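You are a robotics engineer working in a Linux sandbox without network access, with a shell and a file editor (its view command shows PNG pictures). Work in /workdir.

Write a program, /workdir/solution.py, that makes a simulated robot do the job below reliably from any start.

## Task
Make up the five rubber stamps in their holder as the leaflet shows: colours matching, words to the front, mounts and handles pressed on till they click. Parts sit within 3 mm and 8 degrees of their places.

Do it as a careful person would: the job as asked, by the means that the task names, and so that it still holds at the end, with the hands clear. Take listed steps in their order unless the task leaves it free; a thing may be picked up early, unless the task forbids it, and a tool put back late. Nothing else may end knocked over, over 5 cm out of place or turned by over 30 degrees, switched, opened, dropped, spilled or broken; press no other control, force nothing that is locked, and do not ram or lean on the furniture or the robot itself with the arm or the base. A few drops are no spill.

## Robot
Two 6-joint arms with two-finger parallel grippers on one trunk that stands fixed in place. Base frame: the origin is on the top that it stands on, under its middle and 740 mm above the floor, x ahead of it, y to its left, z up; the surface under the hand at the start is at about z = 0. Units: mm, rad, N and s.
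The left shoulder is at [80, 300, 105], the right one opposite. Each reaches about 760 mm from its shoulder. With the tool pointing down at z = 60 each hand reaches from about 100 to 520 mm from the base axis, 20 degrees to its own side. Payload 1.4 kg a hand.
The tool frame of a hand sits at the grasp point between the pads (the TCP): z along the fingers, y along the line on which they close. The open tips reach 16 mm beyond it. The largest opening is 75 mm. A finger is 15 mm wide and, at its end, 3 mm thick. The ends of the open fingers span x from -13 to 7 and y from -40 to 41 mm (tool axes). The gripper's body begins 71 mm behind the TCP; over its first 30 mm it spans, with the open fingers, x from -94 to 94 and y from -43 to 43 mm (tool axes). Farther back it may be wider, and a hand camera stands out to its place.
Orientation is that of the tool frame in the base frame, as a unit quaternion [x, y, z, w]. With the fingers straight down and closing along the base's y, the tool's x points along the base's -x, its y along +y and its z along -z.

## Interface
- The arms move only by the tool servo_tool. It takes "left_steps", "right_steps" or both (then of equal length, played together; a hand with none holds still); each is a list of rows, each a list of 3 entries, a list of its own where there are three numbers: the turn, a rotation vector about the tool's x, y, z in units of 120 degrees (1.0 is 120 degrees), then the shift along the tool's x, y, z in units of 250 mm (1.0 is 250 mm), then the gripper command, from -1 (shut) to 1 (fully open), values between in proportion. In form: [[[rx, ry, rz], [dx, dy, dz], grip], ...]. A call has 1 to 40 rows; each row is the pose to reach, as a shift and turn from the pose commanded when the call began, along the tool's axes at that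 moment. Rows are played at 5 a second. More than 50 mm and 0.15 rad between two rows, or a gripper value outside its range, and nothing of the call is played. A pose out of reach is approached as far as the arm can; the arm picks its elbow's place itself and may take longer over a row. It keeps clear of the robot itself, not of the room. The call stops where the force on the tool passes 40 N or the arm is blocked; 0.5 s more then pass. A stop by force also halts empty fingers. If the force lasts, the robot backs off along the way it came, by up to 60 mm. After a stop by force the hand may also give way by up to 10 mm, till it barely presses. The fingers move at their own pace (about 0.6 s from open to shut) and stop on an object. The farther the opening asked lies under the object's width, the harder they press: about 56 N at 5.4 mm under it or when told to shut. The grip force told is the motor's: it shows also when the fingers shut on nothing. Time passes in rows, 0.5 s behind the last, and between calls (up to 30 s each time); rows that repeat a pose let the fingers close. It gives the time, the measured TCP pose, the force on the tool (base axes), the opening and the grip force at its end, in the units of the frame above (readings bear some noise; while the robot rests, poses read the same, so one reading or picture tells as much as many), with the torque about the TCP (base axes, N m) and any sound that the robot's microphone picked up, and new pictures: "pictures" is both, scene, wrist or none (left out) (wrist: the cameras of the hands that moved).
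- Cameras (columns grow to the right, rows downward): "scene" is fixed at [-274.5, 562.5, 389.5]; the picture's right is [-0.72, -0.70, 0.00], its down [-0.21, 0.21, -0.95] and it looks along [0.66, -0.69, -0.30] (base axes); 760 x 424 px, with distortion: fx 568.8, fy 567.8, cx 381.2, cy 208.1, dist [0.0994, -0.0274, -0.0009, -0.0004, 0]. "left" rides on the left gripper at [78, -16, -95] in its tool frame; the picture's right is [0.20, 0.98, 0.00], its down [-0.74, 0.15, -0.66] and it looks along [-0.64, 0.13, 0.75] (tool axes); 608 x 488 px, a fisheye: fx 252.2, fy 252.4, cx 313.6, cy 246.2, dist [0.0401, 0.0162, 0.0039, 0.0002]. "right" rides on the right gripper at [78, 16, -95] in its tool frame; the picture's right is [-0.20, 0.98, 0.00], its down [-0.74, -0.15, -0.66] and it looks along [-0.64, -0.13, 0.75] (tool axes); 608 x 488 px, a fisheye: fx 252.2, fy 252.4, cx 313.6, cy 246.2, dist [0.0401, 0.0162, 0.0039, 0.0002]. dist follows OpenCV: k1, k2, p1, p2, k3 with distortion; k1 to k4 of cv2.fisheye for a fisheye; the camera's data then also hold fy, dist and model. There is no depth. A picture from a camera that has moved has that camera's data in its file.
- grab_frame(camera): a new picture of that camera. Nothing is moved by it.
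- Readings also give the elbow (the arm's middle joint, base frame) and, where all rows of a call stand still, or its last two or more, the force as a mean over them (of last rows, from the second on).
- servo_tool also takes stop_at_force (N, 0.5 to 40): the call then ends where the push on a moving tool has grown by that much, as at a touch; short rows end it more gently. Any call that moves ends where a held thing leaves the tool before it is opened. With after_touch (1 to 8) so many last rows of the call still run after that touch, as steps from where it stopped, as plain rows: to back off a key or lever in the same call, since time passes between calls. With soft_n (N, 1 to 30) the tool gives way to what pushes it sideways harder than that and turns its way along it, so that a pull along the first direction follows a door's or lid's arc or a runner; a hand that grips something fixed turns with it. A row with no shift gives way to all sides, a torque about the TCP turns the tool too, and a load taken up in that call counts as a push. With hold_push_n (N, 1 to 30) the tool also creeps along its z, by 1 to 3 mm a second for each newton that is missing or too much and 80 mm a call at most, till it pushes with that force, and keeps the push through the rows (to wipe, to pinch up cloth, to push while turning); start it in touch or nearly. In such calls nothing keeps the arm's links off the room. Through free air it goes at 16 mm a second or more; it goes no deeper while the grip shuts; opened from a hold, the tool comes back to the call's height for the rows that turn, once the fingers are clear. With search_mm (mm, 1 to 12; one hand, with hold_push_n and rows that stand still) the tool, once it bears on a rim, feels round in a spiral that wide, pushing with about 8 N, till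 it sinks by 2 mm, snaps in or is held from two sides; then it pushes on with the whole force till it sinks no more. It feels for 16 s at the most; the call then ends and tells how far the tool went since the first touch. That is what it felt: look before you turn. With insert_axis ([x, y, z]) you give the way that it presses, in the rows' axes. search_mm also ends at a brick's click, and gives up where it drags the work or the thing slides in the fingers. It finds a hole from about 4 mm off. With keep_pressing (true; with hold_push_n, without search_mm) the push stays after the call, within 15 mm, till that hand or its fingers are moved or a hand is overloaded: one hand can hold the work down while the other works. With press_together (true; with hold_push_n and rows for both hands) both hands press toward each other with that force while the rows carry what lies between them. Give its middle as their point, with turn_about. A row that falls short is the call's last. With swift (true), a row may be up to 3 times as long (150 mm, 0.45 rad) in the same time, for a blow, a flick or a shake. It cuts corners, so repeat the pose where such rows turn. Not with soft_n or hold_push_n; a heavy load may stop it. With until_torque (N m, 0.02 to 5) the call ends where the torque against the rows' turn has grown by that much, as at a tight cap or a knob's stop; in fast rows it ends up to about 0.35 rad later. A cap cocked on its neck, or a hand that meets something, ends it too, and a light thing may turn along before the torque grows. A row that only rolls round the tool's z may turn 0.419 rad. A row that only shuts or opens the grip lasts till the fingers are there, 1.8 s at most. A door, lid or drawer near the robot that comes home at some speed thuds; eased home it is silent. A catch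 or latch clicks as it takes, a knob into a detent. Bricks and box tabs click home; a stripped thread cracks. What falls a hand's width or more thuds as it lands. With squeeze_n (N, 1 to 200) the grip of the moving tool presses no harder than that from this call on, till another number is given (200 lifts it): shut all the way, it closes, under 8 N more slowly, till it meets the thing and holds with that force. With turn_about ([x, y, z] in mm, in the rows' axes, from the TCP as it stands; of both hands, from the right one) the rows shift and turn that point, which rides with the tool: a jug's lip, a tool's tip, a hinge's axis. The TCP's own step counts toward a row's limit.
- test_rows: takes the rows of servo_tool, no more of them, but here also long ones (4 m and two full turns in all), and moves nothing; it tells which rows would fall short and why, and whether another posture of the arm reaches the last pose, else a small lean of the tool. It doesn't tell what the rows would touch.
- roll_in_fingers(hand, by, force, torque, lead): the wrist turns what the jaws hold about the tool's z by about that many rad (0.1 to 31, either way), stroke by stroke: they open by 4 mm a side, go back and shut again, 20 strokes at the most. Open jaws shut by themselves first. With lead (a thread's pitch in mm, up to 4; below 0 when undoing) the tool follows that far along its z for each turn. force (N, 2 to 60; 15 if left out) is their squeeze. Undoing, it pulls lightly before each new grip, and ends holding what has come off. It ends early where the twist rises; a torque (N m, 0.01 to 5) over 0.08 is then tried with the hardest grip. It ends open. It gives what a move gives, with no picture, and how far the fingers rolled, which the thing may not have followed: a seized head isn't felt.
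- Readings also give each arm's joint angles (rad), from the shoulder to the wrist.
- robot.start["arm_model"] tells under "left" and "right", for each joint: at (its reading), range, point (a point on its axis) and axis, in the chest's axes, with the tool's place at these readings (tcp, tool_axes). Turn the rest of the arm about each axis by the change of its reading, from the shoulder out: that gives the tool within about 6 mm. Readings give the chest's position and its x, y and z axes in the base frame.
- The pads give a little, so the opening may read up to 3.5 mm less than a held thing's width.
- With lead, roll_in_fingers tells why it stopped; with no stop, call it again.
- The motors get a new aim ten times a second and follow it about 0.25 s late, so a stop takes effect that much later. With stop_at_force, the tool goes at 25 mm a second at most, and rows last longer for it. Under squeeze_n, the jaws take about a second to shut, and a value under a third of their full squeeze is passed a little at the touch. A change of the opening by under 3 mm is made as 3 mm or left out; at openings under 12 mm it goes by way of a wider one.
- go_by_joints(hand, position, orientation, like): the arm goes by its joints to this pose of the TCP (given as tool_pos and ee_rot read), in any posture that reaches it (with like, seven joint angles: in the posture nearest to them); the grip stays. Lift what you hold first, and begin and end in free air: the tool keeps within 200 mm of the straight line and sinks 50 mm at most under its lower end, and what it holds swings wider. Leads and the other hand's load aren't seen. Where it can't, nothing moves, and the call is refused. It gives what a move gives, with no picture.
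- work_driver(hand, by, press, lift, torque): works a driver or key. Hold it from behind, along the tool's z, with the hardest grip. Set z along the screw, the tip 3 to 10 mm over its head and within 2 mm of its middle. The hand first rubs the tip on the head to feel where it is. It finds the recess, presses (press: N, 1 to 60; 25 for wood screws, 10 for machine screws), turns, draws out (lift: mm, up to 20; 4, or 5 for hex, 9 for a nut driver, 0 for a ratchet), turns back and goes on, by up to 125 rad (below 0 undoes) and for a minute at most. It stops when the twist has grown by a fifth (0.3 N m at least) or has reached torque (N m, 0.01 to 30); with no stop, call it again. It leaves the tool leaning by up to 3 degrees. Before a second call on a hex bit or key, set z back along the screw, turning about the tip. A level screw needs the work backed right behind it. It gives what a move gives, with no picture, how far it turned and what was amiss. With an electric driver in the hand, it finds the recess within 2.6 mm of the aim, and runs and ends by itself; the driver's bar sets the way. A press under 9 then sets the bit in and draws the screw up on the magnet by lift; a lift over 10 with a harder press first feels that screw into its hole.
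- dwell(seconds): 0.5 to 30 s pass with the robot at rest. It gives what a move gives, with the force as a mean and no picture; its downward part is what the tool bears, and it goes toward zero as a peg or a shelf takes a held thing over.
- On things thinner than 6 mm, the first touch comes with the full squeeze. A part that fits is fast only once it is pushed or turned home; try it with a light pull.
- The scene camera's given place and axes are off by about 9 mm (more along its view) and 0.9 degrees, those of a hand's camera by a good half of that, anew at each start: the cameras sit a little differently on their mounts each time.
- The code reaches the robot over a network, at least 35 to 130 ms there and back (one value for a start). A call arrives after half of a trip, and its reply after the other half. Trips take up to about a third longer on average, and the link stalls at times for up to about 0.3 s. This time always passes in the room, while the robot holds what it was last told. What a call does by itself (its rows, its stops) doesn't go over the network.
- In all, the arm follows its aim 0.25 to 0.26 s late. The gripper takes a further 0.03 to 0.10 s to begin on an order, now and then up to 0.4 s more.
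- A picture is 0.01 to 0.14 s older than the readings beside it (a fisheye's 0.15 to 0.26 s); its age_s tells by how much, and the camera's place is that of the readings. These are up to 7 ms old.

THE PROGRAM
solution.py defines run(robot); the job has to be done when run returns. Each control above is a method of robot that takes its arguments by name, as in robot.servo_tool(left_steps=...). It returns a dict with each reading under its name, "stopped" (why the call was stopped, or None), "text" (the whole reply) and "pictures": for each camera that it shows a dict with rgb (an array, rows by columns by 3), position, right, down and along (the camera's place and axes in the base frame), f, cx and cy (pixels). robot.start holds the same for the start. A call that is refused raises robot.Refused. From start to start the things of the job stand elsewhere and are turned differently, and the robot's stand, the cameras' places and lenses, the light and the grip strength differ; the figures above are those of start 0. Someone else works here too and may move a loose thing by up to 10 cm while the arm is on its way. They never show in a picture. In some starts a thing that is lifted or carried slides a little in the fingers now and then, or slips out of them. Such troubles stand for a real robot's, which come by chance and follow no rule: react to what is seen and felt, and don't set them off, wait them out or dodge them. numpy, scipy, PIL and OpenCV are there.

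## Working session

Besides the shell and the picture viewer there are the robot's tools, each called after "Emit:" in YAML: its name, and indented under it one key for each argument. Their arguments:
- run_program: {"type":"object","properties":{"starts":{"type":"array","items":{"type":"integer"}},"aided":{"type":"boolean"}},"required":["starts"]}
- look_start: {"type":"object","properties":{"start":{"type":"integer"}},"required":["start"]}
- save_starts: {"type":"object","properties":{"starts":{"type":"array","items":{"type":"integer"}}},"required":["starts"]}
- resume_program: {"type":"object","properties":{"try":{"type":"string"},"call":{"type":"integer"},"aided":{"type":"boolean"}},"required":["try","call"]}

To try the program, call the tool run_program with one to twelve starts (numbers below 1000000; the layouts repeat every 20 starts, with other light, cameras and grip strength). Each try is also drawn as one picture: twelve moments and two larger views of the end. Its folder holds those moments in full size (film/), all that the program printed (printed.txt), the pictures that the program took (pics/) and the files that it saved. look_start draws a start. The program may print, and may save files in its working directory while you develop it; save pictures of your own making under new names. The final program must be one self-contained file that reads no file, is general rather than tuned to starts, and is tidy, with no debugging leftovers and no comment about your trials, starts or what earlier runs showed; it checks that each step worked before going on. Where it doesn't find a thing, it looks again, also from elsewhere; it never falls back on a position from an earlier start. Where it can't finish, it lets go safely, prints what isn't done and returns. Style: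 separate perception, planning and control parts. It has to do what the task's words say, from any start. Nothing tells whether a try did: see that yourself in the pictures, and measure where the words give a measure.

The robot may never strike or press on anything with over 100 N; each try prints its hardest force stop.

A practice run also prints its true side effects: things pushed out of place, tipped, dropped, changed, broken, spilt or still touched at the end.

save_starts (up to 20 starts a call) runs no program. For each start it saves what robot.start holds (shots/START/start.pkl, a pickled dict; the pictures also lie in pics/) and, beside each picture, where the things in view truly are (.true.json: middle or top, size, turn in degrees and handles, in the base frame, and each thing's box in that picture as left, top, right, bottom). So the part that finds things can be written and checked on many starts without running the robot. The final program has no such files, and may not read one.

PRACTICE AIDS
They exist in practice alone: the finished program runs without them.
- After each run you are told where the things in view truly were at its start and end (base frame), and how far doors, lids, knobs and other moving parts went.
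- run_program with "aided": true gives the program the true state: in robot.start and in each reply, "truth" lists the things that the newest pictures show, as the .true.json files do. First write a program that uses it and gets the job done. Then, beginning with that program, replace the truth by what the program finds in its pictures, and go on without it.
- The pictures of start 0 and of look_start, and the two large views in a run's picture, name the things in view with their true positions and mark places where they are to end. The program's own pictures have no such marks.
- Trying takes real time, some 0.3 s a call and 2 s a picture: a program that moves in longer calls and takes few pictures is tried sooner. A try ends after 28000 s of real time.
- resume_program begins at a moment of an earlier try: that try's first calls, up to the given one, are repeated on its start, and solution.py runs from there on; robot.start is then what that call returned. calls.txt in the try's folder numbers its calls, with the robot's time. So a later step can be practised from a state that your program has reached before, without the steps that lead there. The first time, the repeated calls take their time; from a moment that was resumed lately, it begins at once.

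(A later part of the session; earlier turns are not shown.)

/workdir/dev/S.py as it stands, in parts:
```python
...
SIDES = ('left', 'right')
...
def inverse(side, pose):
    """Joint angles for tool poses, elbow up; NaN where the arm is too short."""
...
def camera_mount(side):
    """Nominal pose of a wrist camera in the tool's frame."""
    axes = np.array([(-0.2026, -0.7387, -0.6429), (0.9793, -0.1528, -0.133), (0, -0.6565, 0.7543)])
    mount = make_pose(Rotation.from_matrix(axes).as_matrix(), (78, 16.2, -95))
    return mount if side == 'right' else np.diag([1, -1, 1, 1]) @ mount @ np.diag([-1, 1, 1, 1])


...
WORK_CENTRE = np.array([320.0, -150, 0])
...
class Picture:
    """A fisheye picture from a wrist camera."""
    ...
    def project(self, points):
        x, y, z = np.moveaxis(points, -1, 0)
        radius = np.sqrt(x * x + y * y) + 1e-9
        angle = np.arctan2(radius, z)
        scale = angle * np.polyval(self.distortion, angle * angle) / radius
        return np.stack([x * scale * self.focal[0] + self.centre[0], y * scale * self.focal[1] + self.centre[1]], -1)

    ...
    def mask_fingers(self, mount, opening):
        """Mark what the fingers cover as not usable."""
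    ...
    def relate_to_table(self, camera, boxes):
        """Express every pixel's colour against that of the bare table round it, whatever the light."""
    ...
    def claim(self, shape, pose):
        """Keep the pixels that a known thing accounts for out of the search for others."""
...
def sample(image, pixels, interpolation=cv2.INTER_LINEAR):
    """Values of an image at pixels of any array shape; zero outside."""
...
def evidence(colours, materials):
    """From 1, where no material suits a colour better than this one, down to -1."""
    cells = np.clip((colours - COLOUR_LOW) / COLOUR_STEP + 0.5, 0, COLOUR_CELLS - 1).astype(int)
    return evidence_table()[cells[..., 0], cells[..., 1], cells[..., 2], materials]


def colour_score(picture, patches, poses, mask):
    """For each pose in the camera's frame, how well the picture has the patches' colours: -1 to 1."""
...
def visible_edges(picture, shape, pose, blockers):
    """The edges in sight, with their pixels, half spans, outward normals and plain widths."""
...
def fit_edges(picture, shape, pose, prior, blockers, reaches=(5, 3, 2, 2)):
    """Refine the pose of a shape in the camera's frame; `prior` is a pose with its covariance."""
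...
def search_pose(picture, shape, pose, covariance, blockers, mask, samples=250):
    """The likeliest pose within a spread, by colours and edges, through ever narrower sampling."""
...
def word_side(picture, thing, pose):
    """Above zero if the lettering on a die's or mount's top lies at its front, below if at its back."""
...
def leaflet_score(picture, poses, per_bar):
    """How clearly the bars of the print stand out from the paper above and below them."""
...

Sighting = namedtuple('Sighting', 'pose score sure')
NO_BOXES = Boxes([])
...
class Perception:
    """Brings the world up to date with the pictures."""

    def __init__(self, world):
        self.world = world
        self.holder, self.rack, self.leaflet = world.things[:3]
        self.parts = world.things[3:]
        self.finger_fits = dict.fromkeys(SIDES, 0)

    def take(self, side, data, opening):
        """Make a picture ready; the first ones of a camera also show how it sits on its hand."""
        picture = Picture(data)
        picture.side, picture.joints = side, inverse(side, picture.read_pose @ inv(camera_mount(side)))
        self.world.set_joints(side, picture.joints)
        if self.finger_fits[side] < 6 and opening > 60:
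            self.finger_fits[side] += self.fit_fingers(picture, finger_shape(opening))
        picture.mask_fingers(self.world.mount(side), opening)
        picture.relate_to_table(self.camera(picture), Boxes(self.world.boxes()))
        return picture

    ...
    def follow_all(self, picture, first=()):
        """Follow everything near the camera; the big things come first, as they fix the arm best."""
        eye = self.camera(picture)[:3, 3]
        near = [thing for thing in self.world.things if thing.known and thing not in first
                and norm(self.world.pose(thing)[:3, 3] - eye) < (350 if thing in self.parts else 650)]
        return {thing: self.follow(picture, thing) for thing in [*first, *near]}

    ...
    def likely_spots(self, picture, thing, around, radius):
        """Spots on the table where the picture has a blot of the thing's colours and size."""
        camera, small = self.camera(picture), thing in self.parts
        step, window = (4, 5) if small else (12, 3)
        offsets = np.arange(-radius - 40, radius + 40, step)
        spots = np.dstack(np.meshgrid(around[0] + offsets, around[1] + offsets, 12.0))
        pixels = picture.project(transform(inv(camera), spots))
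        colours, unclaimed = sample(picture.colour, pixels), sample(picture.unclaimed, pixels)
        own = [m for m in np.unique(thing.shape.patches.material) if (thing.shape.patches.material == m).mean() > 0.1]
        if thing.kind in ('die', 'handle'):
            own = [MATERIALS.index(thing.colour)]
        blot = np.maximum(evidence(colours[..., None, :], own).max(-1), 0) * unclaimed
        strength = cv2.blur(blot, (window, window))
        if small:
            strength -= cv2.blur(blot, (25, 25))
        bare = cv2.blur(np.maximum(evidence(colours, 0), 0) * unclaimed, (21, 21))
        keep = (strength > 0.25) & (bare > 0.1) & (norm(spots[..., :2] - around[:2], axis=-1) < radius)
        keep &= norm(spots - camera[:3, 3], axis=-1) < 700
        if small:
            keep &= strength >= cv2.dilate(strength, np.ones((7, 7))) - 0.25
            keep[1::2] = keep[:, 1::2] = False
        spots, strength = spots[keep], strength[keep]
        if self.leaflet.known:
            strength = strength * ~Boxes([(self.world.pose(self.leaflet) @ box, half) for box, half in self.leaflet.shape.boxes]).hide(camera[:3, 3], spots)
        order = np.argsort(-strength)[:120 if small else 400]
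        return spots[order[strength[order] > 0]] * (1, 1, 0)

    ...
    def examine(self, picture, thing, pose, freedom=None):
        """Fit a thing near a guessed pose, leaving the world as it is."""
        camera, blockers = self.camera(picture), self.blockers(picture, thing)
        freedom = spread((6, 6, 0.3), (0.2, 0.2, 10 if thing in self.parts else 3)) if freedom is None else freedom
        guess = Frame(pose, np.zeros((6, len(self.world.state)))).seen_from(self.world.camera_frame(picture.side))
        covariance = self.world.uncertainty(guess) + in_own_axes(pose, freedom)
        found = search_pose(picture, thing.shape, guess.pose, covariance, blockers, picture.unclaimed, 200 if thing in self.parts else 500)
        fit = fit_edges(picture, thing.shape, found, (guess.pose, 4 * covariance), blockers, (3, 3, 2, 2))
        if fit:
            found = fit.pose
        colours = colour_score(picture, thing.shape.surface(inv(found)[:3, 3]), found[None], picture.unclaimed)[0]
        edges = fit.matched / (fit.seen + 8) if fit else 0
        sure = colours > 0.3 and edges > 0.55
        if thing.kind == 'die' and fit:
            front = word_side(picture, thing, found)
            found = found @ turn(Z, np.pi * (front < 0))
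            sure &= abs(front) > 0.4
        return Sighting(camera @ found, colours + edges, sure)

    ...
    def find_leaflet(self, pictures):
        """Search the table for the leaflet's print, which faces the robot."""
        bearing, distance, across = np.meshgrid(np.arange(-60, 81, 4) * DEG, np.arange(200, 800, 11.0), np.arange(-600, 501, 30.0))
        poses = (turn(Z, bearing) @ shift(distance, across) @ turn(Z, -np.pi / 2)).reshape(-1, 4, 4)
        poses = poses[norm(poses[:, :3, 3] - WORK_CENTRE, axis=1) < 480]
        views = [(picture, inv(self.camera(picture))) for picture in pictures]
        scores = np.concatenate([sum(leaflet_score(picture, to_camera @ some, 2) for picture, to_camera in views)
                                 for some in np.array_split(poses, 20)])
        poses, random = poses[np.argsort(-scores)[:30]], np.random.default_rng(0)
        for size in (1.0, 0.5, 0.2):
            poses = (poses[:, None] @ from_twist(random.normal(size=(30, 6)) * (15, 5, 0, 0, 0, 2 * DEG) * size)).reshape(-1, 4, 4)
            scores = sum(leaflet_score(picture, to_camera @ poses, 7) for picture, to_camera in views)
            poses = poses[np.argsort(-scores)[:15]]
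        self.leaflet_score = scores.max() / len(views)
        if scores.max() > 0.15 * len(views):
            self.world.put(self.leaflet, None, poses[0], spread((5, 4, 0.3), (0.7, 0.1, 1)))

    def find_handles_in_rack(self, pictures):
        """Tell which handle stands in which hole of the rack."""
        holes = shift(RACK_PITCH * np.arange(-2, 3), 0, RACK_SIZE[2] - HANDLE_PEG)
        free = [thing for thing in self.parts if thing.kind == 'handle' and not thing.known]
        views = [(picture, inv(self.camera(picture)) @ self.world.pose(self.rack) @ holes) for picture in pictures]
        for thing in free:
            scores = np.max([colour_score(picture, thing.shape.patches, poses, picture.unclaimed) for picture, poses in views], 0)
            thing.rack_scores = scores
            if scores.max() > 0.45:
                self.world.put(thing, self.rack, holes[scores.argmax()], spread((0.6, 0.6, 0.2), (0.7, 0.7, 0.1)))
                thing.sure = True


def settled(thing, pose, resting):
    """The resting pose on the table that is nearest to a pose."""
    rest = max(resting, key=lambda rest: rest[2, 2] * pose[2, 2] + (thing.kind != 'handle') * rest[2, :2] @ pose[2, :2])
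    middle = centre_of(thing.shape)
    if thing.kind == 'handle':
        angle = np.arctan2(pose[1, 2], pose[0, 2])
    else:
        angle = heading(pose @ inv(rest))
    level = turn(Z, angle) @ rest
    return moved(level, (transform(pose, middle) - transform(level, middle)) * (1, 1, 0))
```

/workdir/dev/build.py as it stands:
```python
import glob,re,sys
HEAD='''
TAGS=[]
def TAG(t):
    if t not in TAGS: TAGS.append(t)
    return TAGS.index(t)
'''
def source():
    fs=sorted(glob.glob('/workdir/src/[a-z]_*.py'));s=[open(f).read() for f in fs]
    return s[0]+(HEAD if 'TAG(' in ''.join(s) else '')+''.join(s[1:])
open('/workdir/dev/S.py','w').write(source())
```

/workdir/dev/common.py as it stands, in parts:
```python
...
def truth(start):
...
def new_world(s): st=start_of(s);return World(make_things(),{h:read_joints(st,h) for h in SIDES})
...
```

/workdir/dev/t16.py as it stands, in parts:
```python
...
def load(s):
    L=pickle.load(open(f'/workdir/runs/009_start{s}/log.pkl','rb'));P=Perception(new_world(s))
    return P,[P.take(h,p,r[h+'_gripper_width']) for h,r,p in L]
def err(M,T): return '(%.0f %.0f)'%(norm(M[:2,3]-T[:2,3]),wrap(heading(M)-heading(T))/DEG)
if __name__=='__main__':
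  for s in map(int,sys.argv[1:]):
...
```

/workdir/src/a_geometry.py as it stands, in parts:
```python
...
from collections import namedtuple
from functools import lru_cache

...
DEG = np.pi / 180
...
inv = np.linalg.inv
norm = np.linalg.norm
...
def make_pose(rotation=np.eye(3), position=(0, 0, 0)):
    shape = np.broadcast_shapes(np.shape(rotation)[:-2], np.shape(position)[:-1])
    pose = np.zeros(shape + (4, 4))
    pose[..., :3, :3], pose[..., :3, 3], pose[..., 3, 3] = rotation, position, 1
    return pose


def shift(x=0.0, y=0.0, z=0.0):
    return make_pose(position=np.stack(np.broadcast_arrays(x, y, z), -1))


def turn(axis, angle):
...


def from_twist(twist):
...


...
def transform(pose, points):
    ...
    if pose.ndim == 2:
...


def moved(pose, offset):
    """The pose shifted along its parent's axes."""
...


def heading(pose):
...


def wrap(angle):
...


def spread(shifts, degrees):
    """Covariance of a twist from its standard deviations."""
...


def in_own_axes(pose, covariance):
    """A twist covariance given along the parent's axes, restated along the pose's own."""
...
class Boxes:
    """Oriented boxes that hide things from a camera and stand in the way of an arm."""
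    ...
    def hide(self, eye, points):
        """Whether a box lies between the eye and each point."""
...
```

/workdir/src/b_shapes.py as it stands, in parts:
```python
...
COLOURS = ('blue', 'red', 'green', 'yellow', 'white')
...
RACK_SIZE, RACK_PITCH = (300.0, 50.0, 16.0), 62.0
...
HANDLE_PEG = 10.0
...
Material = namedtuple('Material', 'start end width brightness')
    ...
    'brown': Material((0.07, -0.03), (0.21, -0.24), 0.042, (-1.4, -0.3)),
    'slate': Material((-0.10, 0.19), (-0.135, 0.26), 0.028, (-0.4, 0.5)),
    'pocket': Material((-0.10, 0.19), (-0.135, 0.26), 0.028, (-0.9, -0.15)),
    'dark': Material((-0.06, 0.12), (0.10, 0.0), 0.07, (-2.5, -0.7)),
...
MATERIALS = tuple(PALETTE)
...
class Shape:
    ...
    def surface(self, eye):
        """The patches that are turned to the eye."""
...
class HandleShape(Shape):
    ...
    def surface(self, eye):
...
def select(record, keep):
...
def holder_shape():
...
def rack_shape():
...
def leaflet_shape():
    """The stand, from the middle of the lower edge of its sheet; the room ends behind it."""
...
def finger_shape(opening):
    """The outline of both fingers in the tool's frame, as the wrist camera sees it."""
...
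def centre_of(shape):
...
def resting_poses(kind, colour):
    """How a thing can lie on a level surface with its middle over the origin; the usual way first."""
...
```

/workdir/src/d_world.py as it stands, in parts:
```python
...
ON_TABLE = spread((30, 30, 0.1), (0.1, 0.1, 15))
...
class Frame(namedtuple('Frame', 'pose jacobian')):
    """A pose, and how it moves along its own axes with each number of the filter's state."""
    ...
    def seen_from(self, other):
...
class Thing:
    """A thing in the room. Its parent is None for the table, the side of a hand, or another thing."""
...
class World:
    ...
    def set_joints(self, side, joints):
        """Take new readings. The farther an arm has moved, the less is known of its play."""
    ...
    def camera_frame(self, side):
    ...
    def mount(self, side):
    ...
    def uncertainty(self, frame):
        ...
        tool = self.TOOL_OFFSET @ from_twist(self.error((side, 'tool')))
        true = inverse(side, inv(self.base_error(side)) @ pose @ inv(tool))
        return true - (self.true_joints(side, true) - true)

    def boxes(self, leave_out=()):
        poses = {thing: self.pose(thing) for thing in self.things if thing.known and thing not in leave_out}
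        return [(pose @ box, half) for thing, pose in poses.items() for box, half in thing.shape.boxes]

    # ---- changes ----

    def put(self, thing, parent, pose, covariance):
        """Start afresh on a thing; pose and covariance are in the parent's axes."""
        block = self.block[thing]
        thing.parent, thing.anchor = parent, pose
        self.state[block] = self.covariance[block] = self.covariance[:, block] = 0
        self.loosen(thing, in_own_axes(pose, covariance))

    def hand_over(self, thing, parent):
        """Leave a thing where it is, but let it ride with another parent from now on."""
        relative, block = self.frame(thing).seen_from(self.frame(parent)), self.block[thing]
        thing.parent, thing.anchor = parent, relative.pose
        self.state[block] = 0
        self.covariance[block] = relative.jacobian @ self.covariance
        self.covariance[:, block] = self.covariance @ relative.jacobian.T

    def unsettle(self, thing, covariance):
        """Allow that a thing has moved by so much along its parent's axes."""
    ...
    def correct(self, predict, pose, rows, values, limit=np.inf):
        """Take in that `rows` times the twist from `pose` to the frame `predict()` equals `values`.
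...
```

View /workdir/pics/m.png

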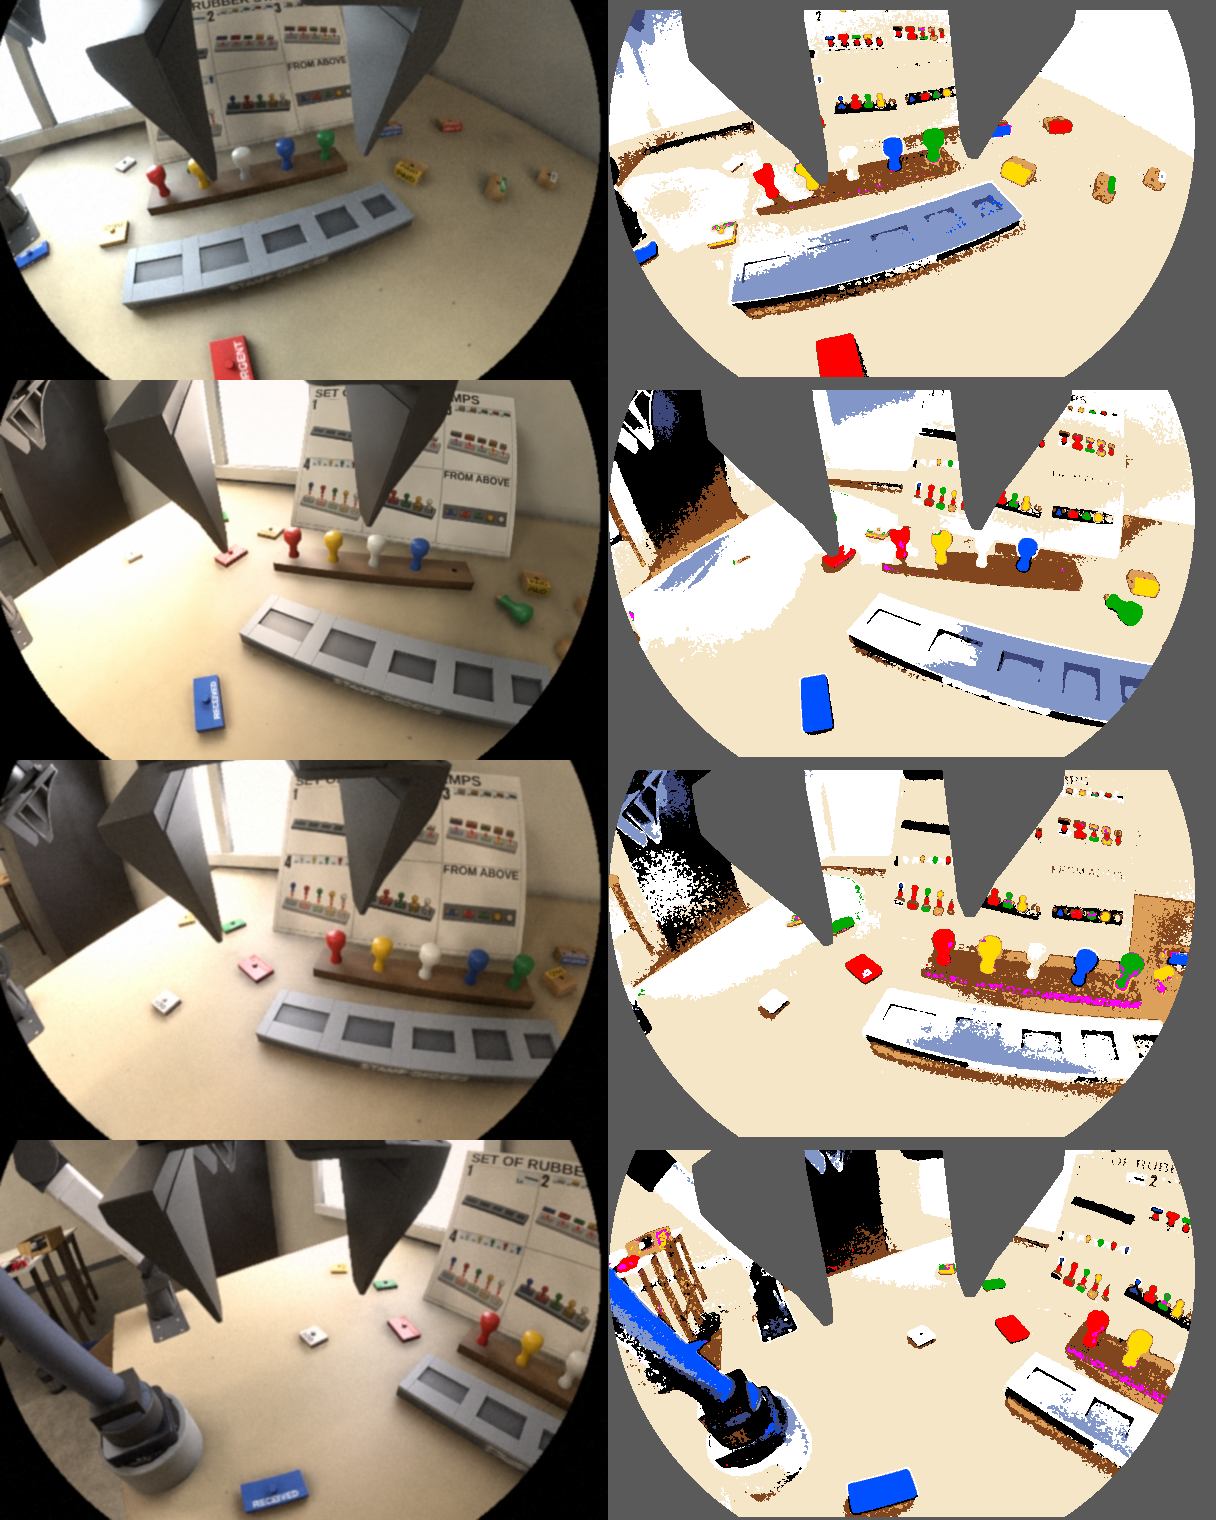

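```bash
cd /workdir; export OMP_NUM_THREADS=1; python - <<'E'
p='src/b_shapes.py';s=open(p).read()
s=s.replace("'slate': Material((-0.10, 0.19), (-0.135, 0.26), 0.028, (-0.4, 0.5)),","'slate': Material((-0.055, 0.10), (-0.135, 0.26), 0.028, (-0.5, 0.4)),")
s=s.replace("'pocket': Material((-0.10, 0.19), (-0.135, 0.26), 0.028, (-0.9, -0.15)),","'pocket': Material((-0.055, 0.10), (-0.135, 0.26), 0.028, (-0.9, -0.15)),")
open(p,'w').write(s)
p='src/d_world.py';s=open(p).read()
s=s.replace('''    # ---- changes ----
''','''    # ---- changes ----

    def save(self):
        return self.state.copy(), self.covariance.copy(), dict(self.joints), [dict(vars(thing)) for thing in self.things]

    def restore(self, saved):
        self.state, self.covariance, self.joints = (value.copy() for value in saved[:3])
        for thing, fields in zip(self.things, saved[3]):
            vars(thing).update(fields)
''')
open(p,'w').write(s)
E
cat > src/f_perception.py <<'E'
# ======================================================================================
# Perception: finding and following the things
# ======================================================================================

Sighting = namedtuple('Sighting', 'picture pose score')
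NO_BOXES = Boxes([])
MATCH_SHARE = 0.6


def make_things():
    things = [Thing('holder', None, holder_shape()), Thing('rack', None, rack_shape()), Thing('leaflet', None, leaflet_shape())]
    for kind, make_shape in (('die', die_shape), ('mount', mount_shape), ('handle', HandleShape)):
        things += [Thing(kind, colour, make_shape(colour)) for colour in COLOURS]
    return things


class Perception:
    """Brings the world up to date with the pictures."""

    def __init__(self, world):
        self.world = world
        self.holder, self.rack, self.leaflet = world.things[:3]
        self.parts = world.things[3:]
        self.finger_fits = dict.fromkeys(SIDES, 0)

    def take(self, side, data, opening):
        """Make a picture ready; the first ones of a camera also show how it sits on its hand."""
        picture = Picture(data)
        picture.side, picture.joints = side, inverse(side, picture.read_pose @ inv(camera_mount(side)))
        self.world.set_joints(side, picture.joints)
        if self.finger_fits[side] < 10 and opening > 70:
            self.finger_fits[side] += self.fit_fingers(picture, finger_shape(opening))
        picture.mask_fingers(self.world.mount(side), opening)
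        picture.relate_to_table(self.camera(picture), Boxes(self.world.boxes()))
        return picture

    def camera(self, picture):
        self.world.set_joints(picture.side, picture.joints)
        return self.world.camera_frame(picture.side).pose

    def predictor(self, picture, of):
        self.world.set_joints(picture.side, picture.joints)
        return lambda: self.world.frame(of).seen_from(self.world.camera_frame(picture.side))

    def blockers(self, picture, thing):
        to_camera = inv(self.camera(picture))
        return Boxes([(to_camera @ pose, half) for pose, half in self.world.boxes([thing])])

    def fit_fingers(self, picture, shape):
        predict = self.predictor(picture, picture.side)
        frame = predict()
        pose, covariance = frame.pose, self.world.uncertainty(frame)
        if not self.finger_fits[picture.side]:
            pose = search_pose(picture, shape, pose, 1.5 * covariance, NO_BOXES, picture.usable, 2000)
        fit = fit_edges(picture, shape, pose, (frame.pose, covariance), NO_BOXES)
        return bool(fit and fit.matched > 0.75 * fit.seen and self.world.correct(predict, fit.pose, fit.rows, fit.values, 30))

    # ---- things whose place is known ----

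    def follow(self, picture, thing):
        """Refine a known thing. Above zero if it is there, below if it is not, zero if that can't be told."""
        predict = self.predictor(picture, thing)
        frame, blockers = predict(), self.blockers(picture, thing)
        covariance = self.world.uncertainty(frame)
        if len(visible_edges(picture, thing.shape, frame.pose, blockers)[1]) < max(12, len(thing.shape.edges) // 12):
            return 0.0
        blur = np.sqrt(np.trace(covariance[:3, :3]) + 400 * np.trace(covariance[3:, 3:])) * picture.focal[0] / norm(frame.pose[:3, 3])
        starts = [frame.pose]
        if blur > 2.5:
            starts.append(search_pose(picture, thing.shape, frame.pose, 1.5 * covariance, blockers, picture.usable,
                                      int(np.clip(60 * blur, 200, 1200))))
        fits = [fit_edges(picture, thing.shape, start, (frame.pose, covariance), blockers, (3, 2, 2)) for start in starts]
        fit = max(filter(None, fits), key=lambda fit: fit.matched - MATCH_SHARE * fit.seen, default=None)
        picture.fits[thing] = fit
        if not fit:
            return 0.0
        support = fit.matched - MATCH_SHARE * fit.seen
        if support > 0 and self.world.correct(predict, fit.pose, fit.rows, fit.values, 30):
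            return support
        return min(support, -1.0)

    def follow_all(self, picture, first=()):
        """Follow everything near the camera; the big things come first, as they fix the arm best."""
        eye = self.camera(picture)[:3, 3]
        near = [thing for thing in self.world.things if thing.known and thing not in first
                and norm(self.world.pose(thing)[:3, 3] - eye) < (350 if thing in self.parts else 650)]
        return {thing: self.follow(picture, thing) for thing in [*first, *near]}

    def colours_agree(self, picture, thing, pose=None):
        """How well the picture has a thing's colours where it should be, from -1 to 1."""
        pose = inv(self.camera(picture)) @ (self.world.pose(thing) if pose is None else pose)
        patches = thing.shape.surface(inv(pose)[:3, 3])
        mask = ~self.blockers(picture, thing).hide(np.zeros(3), transform(pose, patches.point))
        if not mask.any():
            return 0.0
        return float(colour_score(picture, select(patches, mask), pose[None], picture.unclaimed)[0] * mask.mean())

    def keep_best(self, attempts, pictures, thing):
        """Of several ways to bring the world in line with a picture, keep the one that all pictures bear out best."""
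        before, outcomes = self.world.save(), []
        for attempt in attempts:
            attempt()
            support = sum(self.follow(picture, thing) for picture in pictures)
            support += sum(10 * self.colours_agree(picture, thing) for picture in pictures)
            outcomes.append((support, self.world.save()))
            self.world.restore(before)
        support, after = max(outcomes, key=lambda outcome: outcome[0], default=(0, before))
        thing.outcomes = [round(o[0]) for o in outcomes]
        if support > 3:
            self.world.restore(after)
        return support > 3

    # ---- things that have to be found ----

    def claim_known(self, picture, except_for=()):
        to_camera = inv(self.camera(picture))
        picture.unclaimed = picture.usable.copy()
        for thing in self.world.things:
            if thing.known and thing is not self.leaflet and thing not in except_for:
                picture.claim(thing.shape, to_camera @ self.world.pose(thing))

    def likely_spots(self, picture, thing, around, radius):
        """Spots on the table where the picture has a blot of the thing's colours and size."""
        camera, small = self.camera(picture), thing in self.parts
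        step, window = (4, 5) if small else (12, 3)
        offsets = np.arange(-radius - 40, radius + 40, step)
        spots = np.dstack(np.meshgrid(around[0] + offsets, around[1] + offsets, 12.0))
        pixels = picture.project(transform(inv(camera), spots))
        colours, unclaimed = sample(picture.colour, pixels), sample(picture.unclaimed, pixels)
        own = [m for m in np.unique(thing.shape.patches.material) if (thing.shape.patches.material == m).mean() > 0.1]
        if thing.kind in ('die', 'handle'):
            own = [MATERIALS.index(thing.colour)]
        blot = np.maximum(evidence(colours[..., None, :], own).max(-1), 0) * unclaimed
        strength = cv2.blur(blot, (window, window))
        if small:
            strength -= cv2.blur(blot, (25, 25))
        bare = cv2.blur(np.maximum(evidence(colours, 0), 0) * unclaimed, (21, 21))
        keep = (strength > 0.25) & (bare > 0.1) & (norm(spots[..., :2] - around[:2], axis=-1) < radius)
        keep &= norm(spots - camera[:3, 3], axis=-1) < 700
        if small:
            keep &= strength >= cv2.dilate(strength, np.ones((7, 7))) - 0.25
            keep[1::2] = keep[:, 1::2] = False
        spots, strength = spots[keep], strength[keep]
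        if self.leaflet.known:
            stand = Boxes([(self.world.pose(self.leaflet) @ box, half) for box, half in self.leaflet.shape.boxes])
            strength = strength * ~stand.hide(camera[:3, 3], spots)
        order = np.argsort(-strength)[:120 if small else 400]
        return spots[order[strength[order] > 0]] * (1, 1, 0)

    def sight(self, picture, thing, around, radius, resting):
        """The best matches for a thing that lies in one of the resting poses within a radius of a spot."""
        spots = self.likely_spots(picture, thing, around, radius)
        if not len(spots):
            return []
        headings = turn(Z, np.arange(0, 360, 20 if thing in self.parts else 6) * DEG)
        poses = (make_pose(position=spots)[:, None, None] @ headings[:, None] @ np.array(resting)).reshape(-1, 4, 4)
        patches = select(thing.shape.patches, slice(None, None, 1 + len(thing.shape.patches.point) // 80))
        to_camera = inv(self.camera(picture))
        scores = np.concatenate([colour_score(picture, patches, to_camera @ some, picture.unclaimed)
                                 for some in np.array_split(poses, 1 + len(poses) // 2000)])
        sightings, centres = [], transform(poses, centre_of(thing.shape)[None])[:, 0]
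        floor = max(0.05, scores.max() - 0.3)
        while len(sightings) < 3 + len(resting) and scores.max() > floor:
            best = scores.argmax()
            sightings.append(self.examine(picture, thing, poses[best]))
            twins = poses[best] @ turn(Z, [0, np.pi * (thing.kind in ('die', 'rack'))])
            alike = (poses[:, None, :3, :3] * twins[:, :3, :3]).sum((2, 3)).max(1) > 1 + 2 * np.cos(50 * DEG)
            scores[alike & (norm(centres - centres[best], axis=1) < (25 if thing in self.parts else 50))] = -1
        return sightings

    def examine(self, picture, thing, pose):
        """Fit a thing near a guessed pose, leaving the world as it is."""
        camera, blockers = self.camera(picture), self.blockers(picture, thing)
        guess = Frame(pose, np.zeros((6, len(self.world.state)))).seen_from(self.world.camera_frame(picture.side))
        freedom = spread((6, 6, 0.3), (0.2, 0.2, 10 if thing in self.parts else 3))
        covariance = self.world.uncertainty(guess) + in_own_axes(pose, freedom)
        found = search_pose(picture, thing.shape, guess.pose, covariance, blockers, picture.unclaimed, 200 if thing in self.parts else 700)
        fit = fit_edges(picture, thing.shape, found, (guess.pose, 4 * covariance), blockers, (3, 3, 2, 2))
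        if fit:
            found = fit.pose
        if thing.kind == 'die' and word_side(picture, thing, found) < 0:
            found = found @ turn(Z, np.pi)
        edges = fit.matched / (fit.seen + 8) if fit else 0
        return Sighting(picture, camera @ found, self.colours_agree(picture, thing, camera @ found) + edges)

    def adopt(self, thing, sighting, resting):
        """Enter a sighted thing into the world, lying on the table."""
        picture, seen = sighting.picture, inv(self.camera(sighting.picture)) @ sighting.pose
        self.world.put(thing, None, settled(thing, sighting.pose, resting), ON_TABLE)
        self.world.unsettle(thing, spread((0, 0, 0.4), (0.5, 0.5, 0)) * (thing.kind == 'handle'))
        predict = self.predictor(picture, thing)
        frame = predict()
        fit = fit_edges(picture, thing.shape, seen, (frame.pose, self.world.uncertainty(frame)), self.blockers(picture, thing), (3, 2, 2))
        if not (fit and fit.matched > MATCH_SHARE * fit.seen and self.world.correct(predict, fit.pose, fit.rows, fit.values, 30)):
            self.world.put(thing, None, thing.anchor, ON_TABLE / 25)

    def find(self, thing, pictures, around=WORK_CENTRE, radius=650, any_way_up=False):
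        """Search the pictures for a thing that lies on the table. Returns whether it was found."""
        resting = resting_poses(thing.kind, thing.colour)[:None if any_way_up else 1]
        for picture in pictures:
            self.claim_known(picture, [thing])
        sightings = [sighting for picture in pictures for sighting in self.sight(picture, thing, around, radius, resting)
                     if sighting.score > 0.5 and not self.is_taken(thing, sighting.pose)]
        sightings = sorted(sightings, key=lambda sighting: -sighting.score)[:4 if thing in self.parts else 7]
        return self.keep_best([partial(self.adopt, thing, sighting, resting) for sighting in sightings], pictures, thing)

    def is_taken(self, thing, pose):
        """Whether something else is known to be there."""
        return Boxes(self.world.boxes([thing])).distance(transform(pose, centre_of(thing.shape)[None]))[0] < 4

    def find_leaflet(self, pictures):
        """Search the table for the leaflet's print, which faces the robot."""
        bearing, distance, across = np.meshgrid(np.arange(-60, 81, 4) * DEG, np.arange(200, 800, 11.0), np.arange(-600, 501, 30.0))
        poses = (turn(Z, bearing) @ shift(distance, across) @ turn(Z, -np.pi / 2)).reshape(-1, 4, 4)
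        poses = poses[norm(poses[:, :3, 3] - WORK_CENTRE, axis=1) < 480]
        views = [(picture, inv(self.camera(picture))) for picture in pictures]
        scores = np.concatenate([sum(leaflet_score(picture, to_camera @ some, 2) for picture, to_camera in views)
                                 for some in np.array_split(poses, 20)])
        poses, random = poses[np.argsort(-scores)[:30]], np.random.default_rng(0)
        for size in (1.0, 0.5, 0.2):
            poses = (poses[:, None] @ from_twist(random.normal(size=(30, 6)) * (15, 5, 0, 0, 0, 2 * DEG) * size)).reshape(-1, 4, 4)
            scores = sum(leaflet_score(picture, to_camera @ poses, 7) for picture, to_camera in views)
            poses = poses[np.argsort(-scores)[:15]]
        self.leaflet_score = scores.max()
        if scores.max() > 0.6:
            self.world.put(self.leaflet, None, poses[0], spread((5, 4, 0.3), (0.7, 0.1, 1)))

    def find_handles_in_rack(self, pictures):
        """Tell which handle stands in which hole of the rack."""
        holes = shift(RACK_PITCH * np.arange(-2, 3), 0, RACK_SIZE[2] - HANDLE_PEG)
        slides = shift(np.arange(-16, 17, 4.0))[:, None]
        poses = (self.world.pose(self.rack) @ slides @ holes).reshape(-1, 4, 4)
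        free = [thing for thing in self.parts if thing.kind == 'handle' and not thing.known]
        scores = np.array([[colour_score(picture, thing.shape.patches, inv(self.camera(picture)) @ poses, picture.usable)
                            for picture in pictures] for thing in free]).reshape(len(free), len(pictures), len(slides), len(holes))
        scores = np.sort(scores, axis=1)[:, -2:].mean(1)
        slide = scores.max(2, initial=0).sum(0).argmax()
        self.world.put(self.rack, None, self.world.pose(self.rack) @ slides[slide, 0], ON_TABLE / 100)
        for thing, own in zip(free, scores[:, slide]):
            thing.rack_scores = own
            if own.max() > 0.35 and own.max() >= scores[:, slide, own.argmax()].max():
                self.world.put(thing, self.rack, holes[own.argmax()], spread((0.6, 0.6, 0.2), (0.7, 0.7, 0.1)))

    def survey(self, pictures):
        """Find whatever is not yet known in pictures from all over the table."""
        by_side = {side: [picture for picture in pictures if picture.side == side] for side in SIDES}
        if not self.holder.known and self.find(self.holder, by_side['right']):
            self.keep_best([partial(self.follow, picture, self.holder) for picture in by_side['left']], by_side['left'], self.holder)
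        if not self.holder.known:
            return
        if not self.leaflet.known:
            self.find_leaflet(by_side['right'])
        for picture in pictures:
            picture.relate_to_table(self.camera(picture), Boxes(self.world.boxes()))
        if self.rack.known or self.find(self.rack, by_side['right']):
            self.find_handles_in_rack(by_side['right'])
        for picture in pictures:
            self.follow_all(picture)
        for kind in ('mount', 'die', 'handle'):
            for part in self.parts:
                if part.kind == kind and not part.known:
                    self.find(part, pictures)


def settled(thing, pose, resting):
    """The resting pose on the table that is nearest to a pose."""
    rest = max(resting, key=lambda rest: rest[2, 2] * pose[2, 2] + (thing.kind != 'handle') * rest[2, :2] @ pose[2, :2])
    middle = centre_of(thing.shape)
    if thing.kind == 'handle':
        angle = np.arctan2(pose[1, 2], pose[0, 2])
    else:
        angle = heading(pose @ inv(rest))
    level = turn(Z, angle) @ rest
    return moved(level, (transform(pose, middle) - transform(level, middle)) * (1, 1, 0))


E
sed -i 's/^from functools import lru_cache/from functools import lru_cache, partial/' src/a_geometry.py
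cat > dev/tsurvey.py <<'E'
from common import *
def report(P,s,verbose=False):
    w=P.world;tr=truth(s);out=[]
    for t in w.things:
        if t.kind=='leaflet': out.append('leaflet %.2f %s %.0f'%(P.leaflet_score,transform(w.pose(t),[0,96.5,0])[:2].round(),heading(w.pose(t))/DEG) if t.known else 'NO LEAFLET');continue
        if not t.known: out.append(t.name+' MISSING %s'%getattr(t,'outcomes',''));continue
        M=w.pose(t)
        if t.name in tr: d=norm(M[:2,3]-tr[t.name][:2,3]);a=wrap(heading(M)-heading(tr[t.name]))/DEG
        elif t.kind=='handle' and tr.get('lying',[0])[0]==t.colour: d=norm(transform(M,[0,0,29])[:2]-tr['lying'][1][:2]);a=0
        else: continue
        if t.kind=='handle':a=0
        if t.kind=='rack':a=wrap(2*a*DEG)/2/DEG
        if d>5 or abs(a)>5 or verbose: out.append('%s %s d%.0f a%.0f'%(t.name,getattr(t,'outcomes',''),d,a))
    return '; '.join(out)
if __name__=='__main__':
  for s in map(int,sys.argv[1:]):
    t0=time.time();L=pickle.load(open(f'/workdir/runs/009_start{s}/log.pkl','rb'));P=Perception(new_world(s))
    pics=[P.take(h,p,r[h+'_gripper_width']) for h,r,p in L];P.survey(pics)
    print(s,'%.0fs'%(time.time()-t0),P.finger_fits,report(P,s,len(sys.argv)<3))
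E
python dev/build.py; cd dev; (python tsurvey.py 20 21 25 27 29 32 > /tmp/a.txt 2>&1 &  python tsurvey.py 33 35 36 37 38 39 > /tmp/b.txt 2>&1; wait); cat /tmp/a.txt /tmp/b.txt
```

```text
20 36s {'left': 7, 'right': 6} leaflet 2.88 [ 614. -197.] -92
21 34s {'left': 7, 'right': 6} holder [-167, -156, 234, -109, 234, 232, -86] d7 a0; rack [160, 160, 159, 90, 163, 67, -4] d6 a0; leaflet 2.31 [545.  76.] -45; blue die MISSING [-9, -20, -28, -31]; red die [137, 106, 123, 135] d8 a-0; blue mount [122, 121, 116, 120] d8 a-0; red mount [119, 99, 113, 117] d7 a1; green mount [187, 183, 186, 190] d6 a-1; yellow mount [176, 172, 178, 177] d9 a-2; white mount [147, 142, 143, 139] d8 a1; blue handle  d7 a0; red handle  d5 a0; green handle  d7 a0; yellow handle  d6 a0; white handle  d6 a0
25 32s {'left': 6, 'right': 6} leaflet 3.12 [ 622. -136.] -90; blue die [109, 32, 61, 105] d5 a-0; green die [18, 73, 72, 60] d5 a180; yellow die MISSING [-7, -10, -7, -13]
27 36s {'left': 7, 'right': 6} leaflet 3.10 [ 638. -237.] -90; green die [74, 86, 91, 99] d6 a-1; yellow die [68, 59, 42, 45] d5 a90; red mount [116, 115, 114, -73] d6 a-1; white mount [116, 115, -60, -32] d5 a0
29 34s {'left': 7, 'right': 6} leaflet 3.00 [ 566. -216.] -89; green mount [110, 109, 109, 86] d5 a-0; white mount [137, 138, 136, 136] d6 a2
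32 38s {'left': 6, 'right': 6} holder [255, 167, 168, -25, 255, -114, 1] d5 a-0; leaflet 2.25 [488. 113.] -43
33 33s {'left': 7, 'right': 6} leaflet 2.38 [466.  70.] -45; red die [68, 49, 56, 67] d5 a0; yellow die [17, 15, 5, -6] d5 a-0; white die [10, 7, -35, -43] d7 a-1
35 34s {'left': 6, 'right': 6} holder [301, 300, 0, -116, -37, 288, -57] d7 a-0; leaflet 2.55 [496.  94.] -44; white die [14, -14, -25, 1] d6 a1; blue mount [143, 130, 29, 41] d8 a1; red mount [122, 128, 58, 134] d7 a7; yellow mount [153, 156, 153, 146] d5 a0
36 34s {'left': 5, 'right': 6} rack [185, 185, 185, 132, 187, 113, 119] d6 a-1; leaflet 2.62 [561. -22.] -47; blue die [114, 122, 120, 111] d7 a-1; green die [81, 81, 99, 99] d6 a-0; yellow die [121, 89, 118, 118] d5 a-1; red mount [166, 167, 168, 169] d7 a-2; red handle  d8 a0; yellow handle  d5 a0; white handle  d6 a0
37 38s {'left': 7, 'right': 6} leaflet 2.85 [ 637. -233.] -90
38 32s {'left': 7, 'right': 6} leaflet 2.45 [539.  -3.] -45; white die [12, 1, -2, 17] d305 a168
39 40s {'left': 7, 'right': 6} leaflet 2.29 [507. 105.] -46; green handle [107, 111, 188, 104] d7 a0
```

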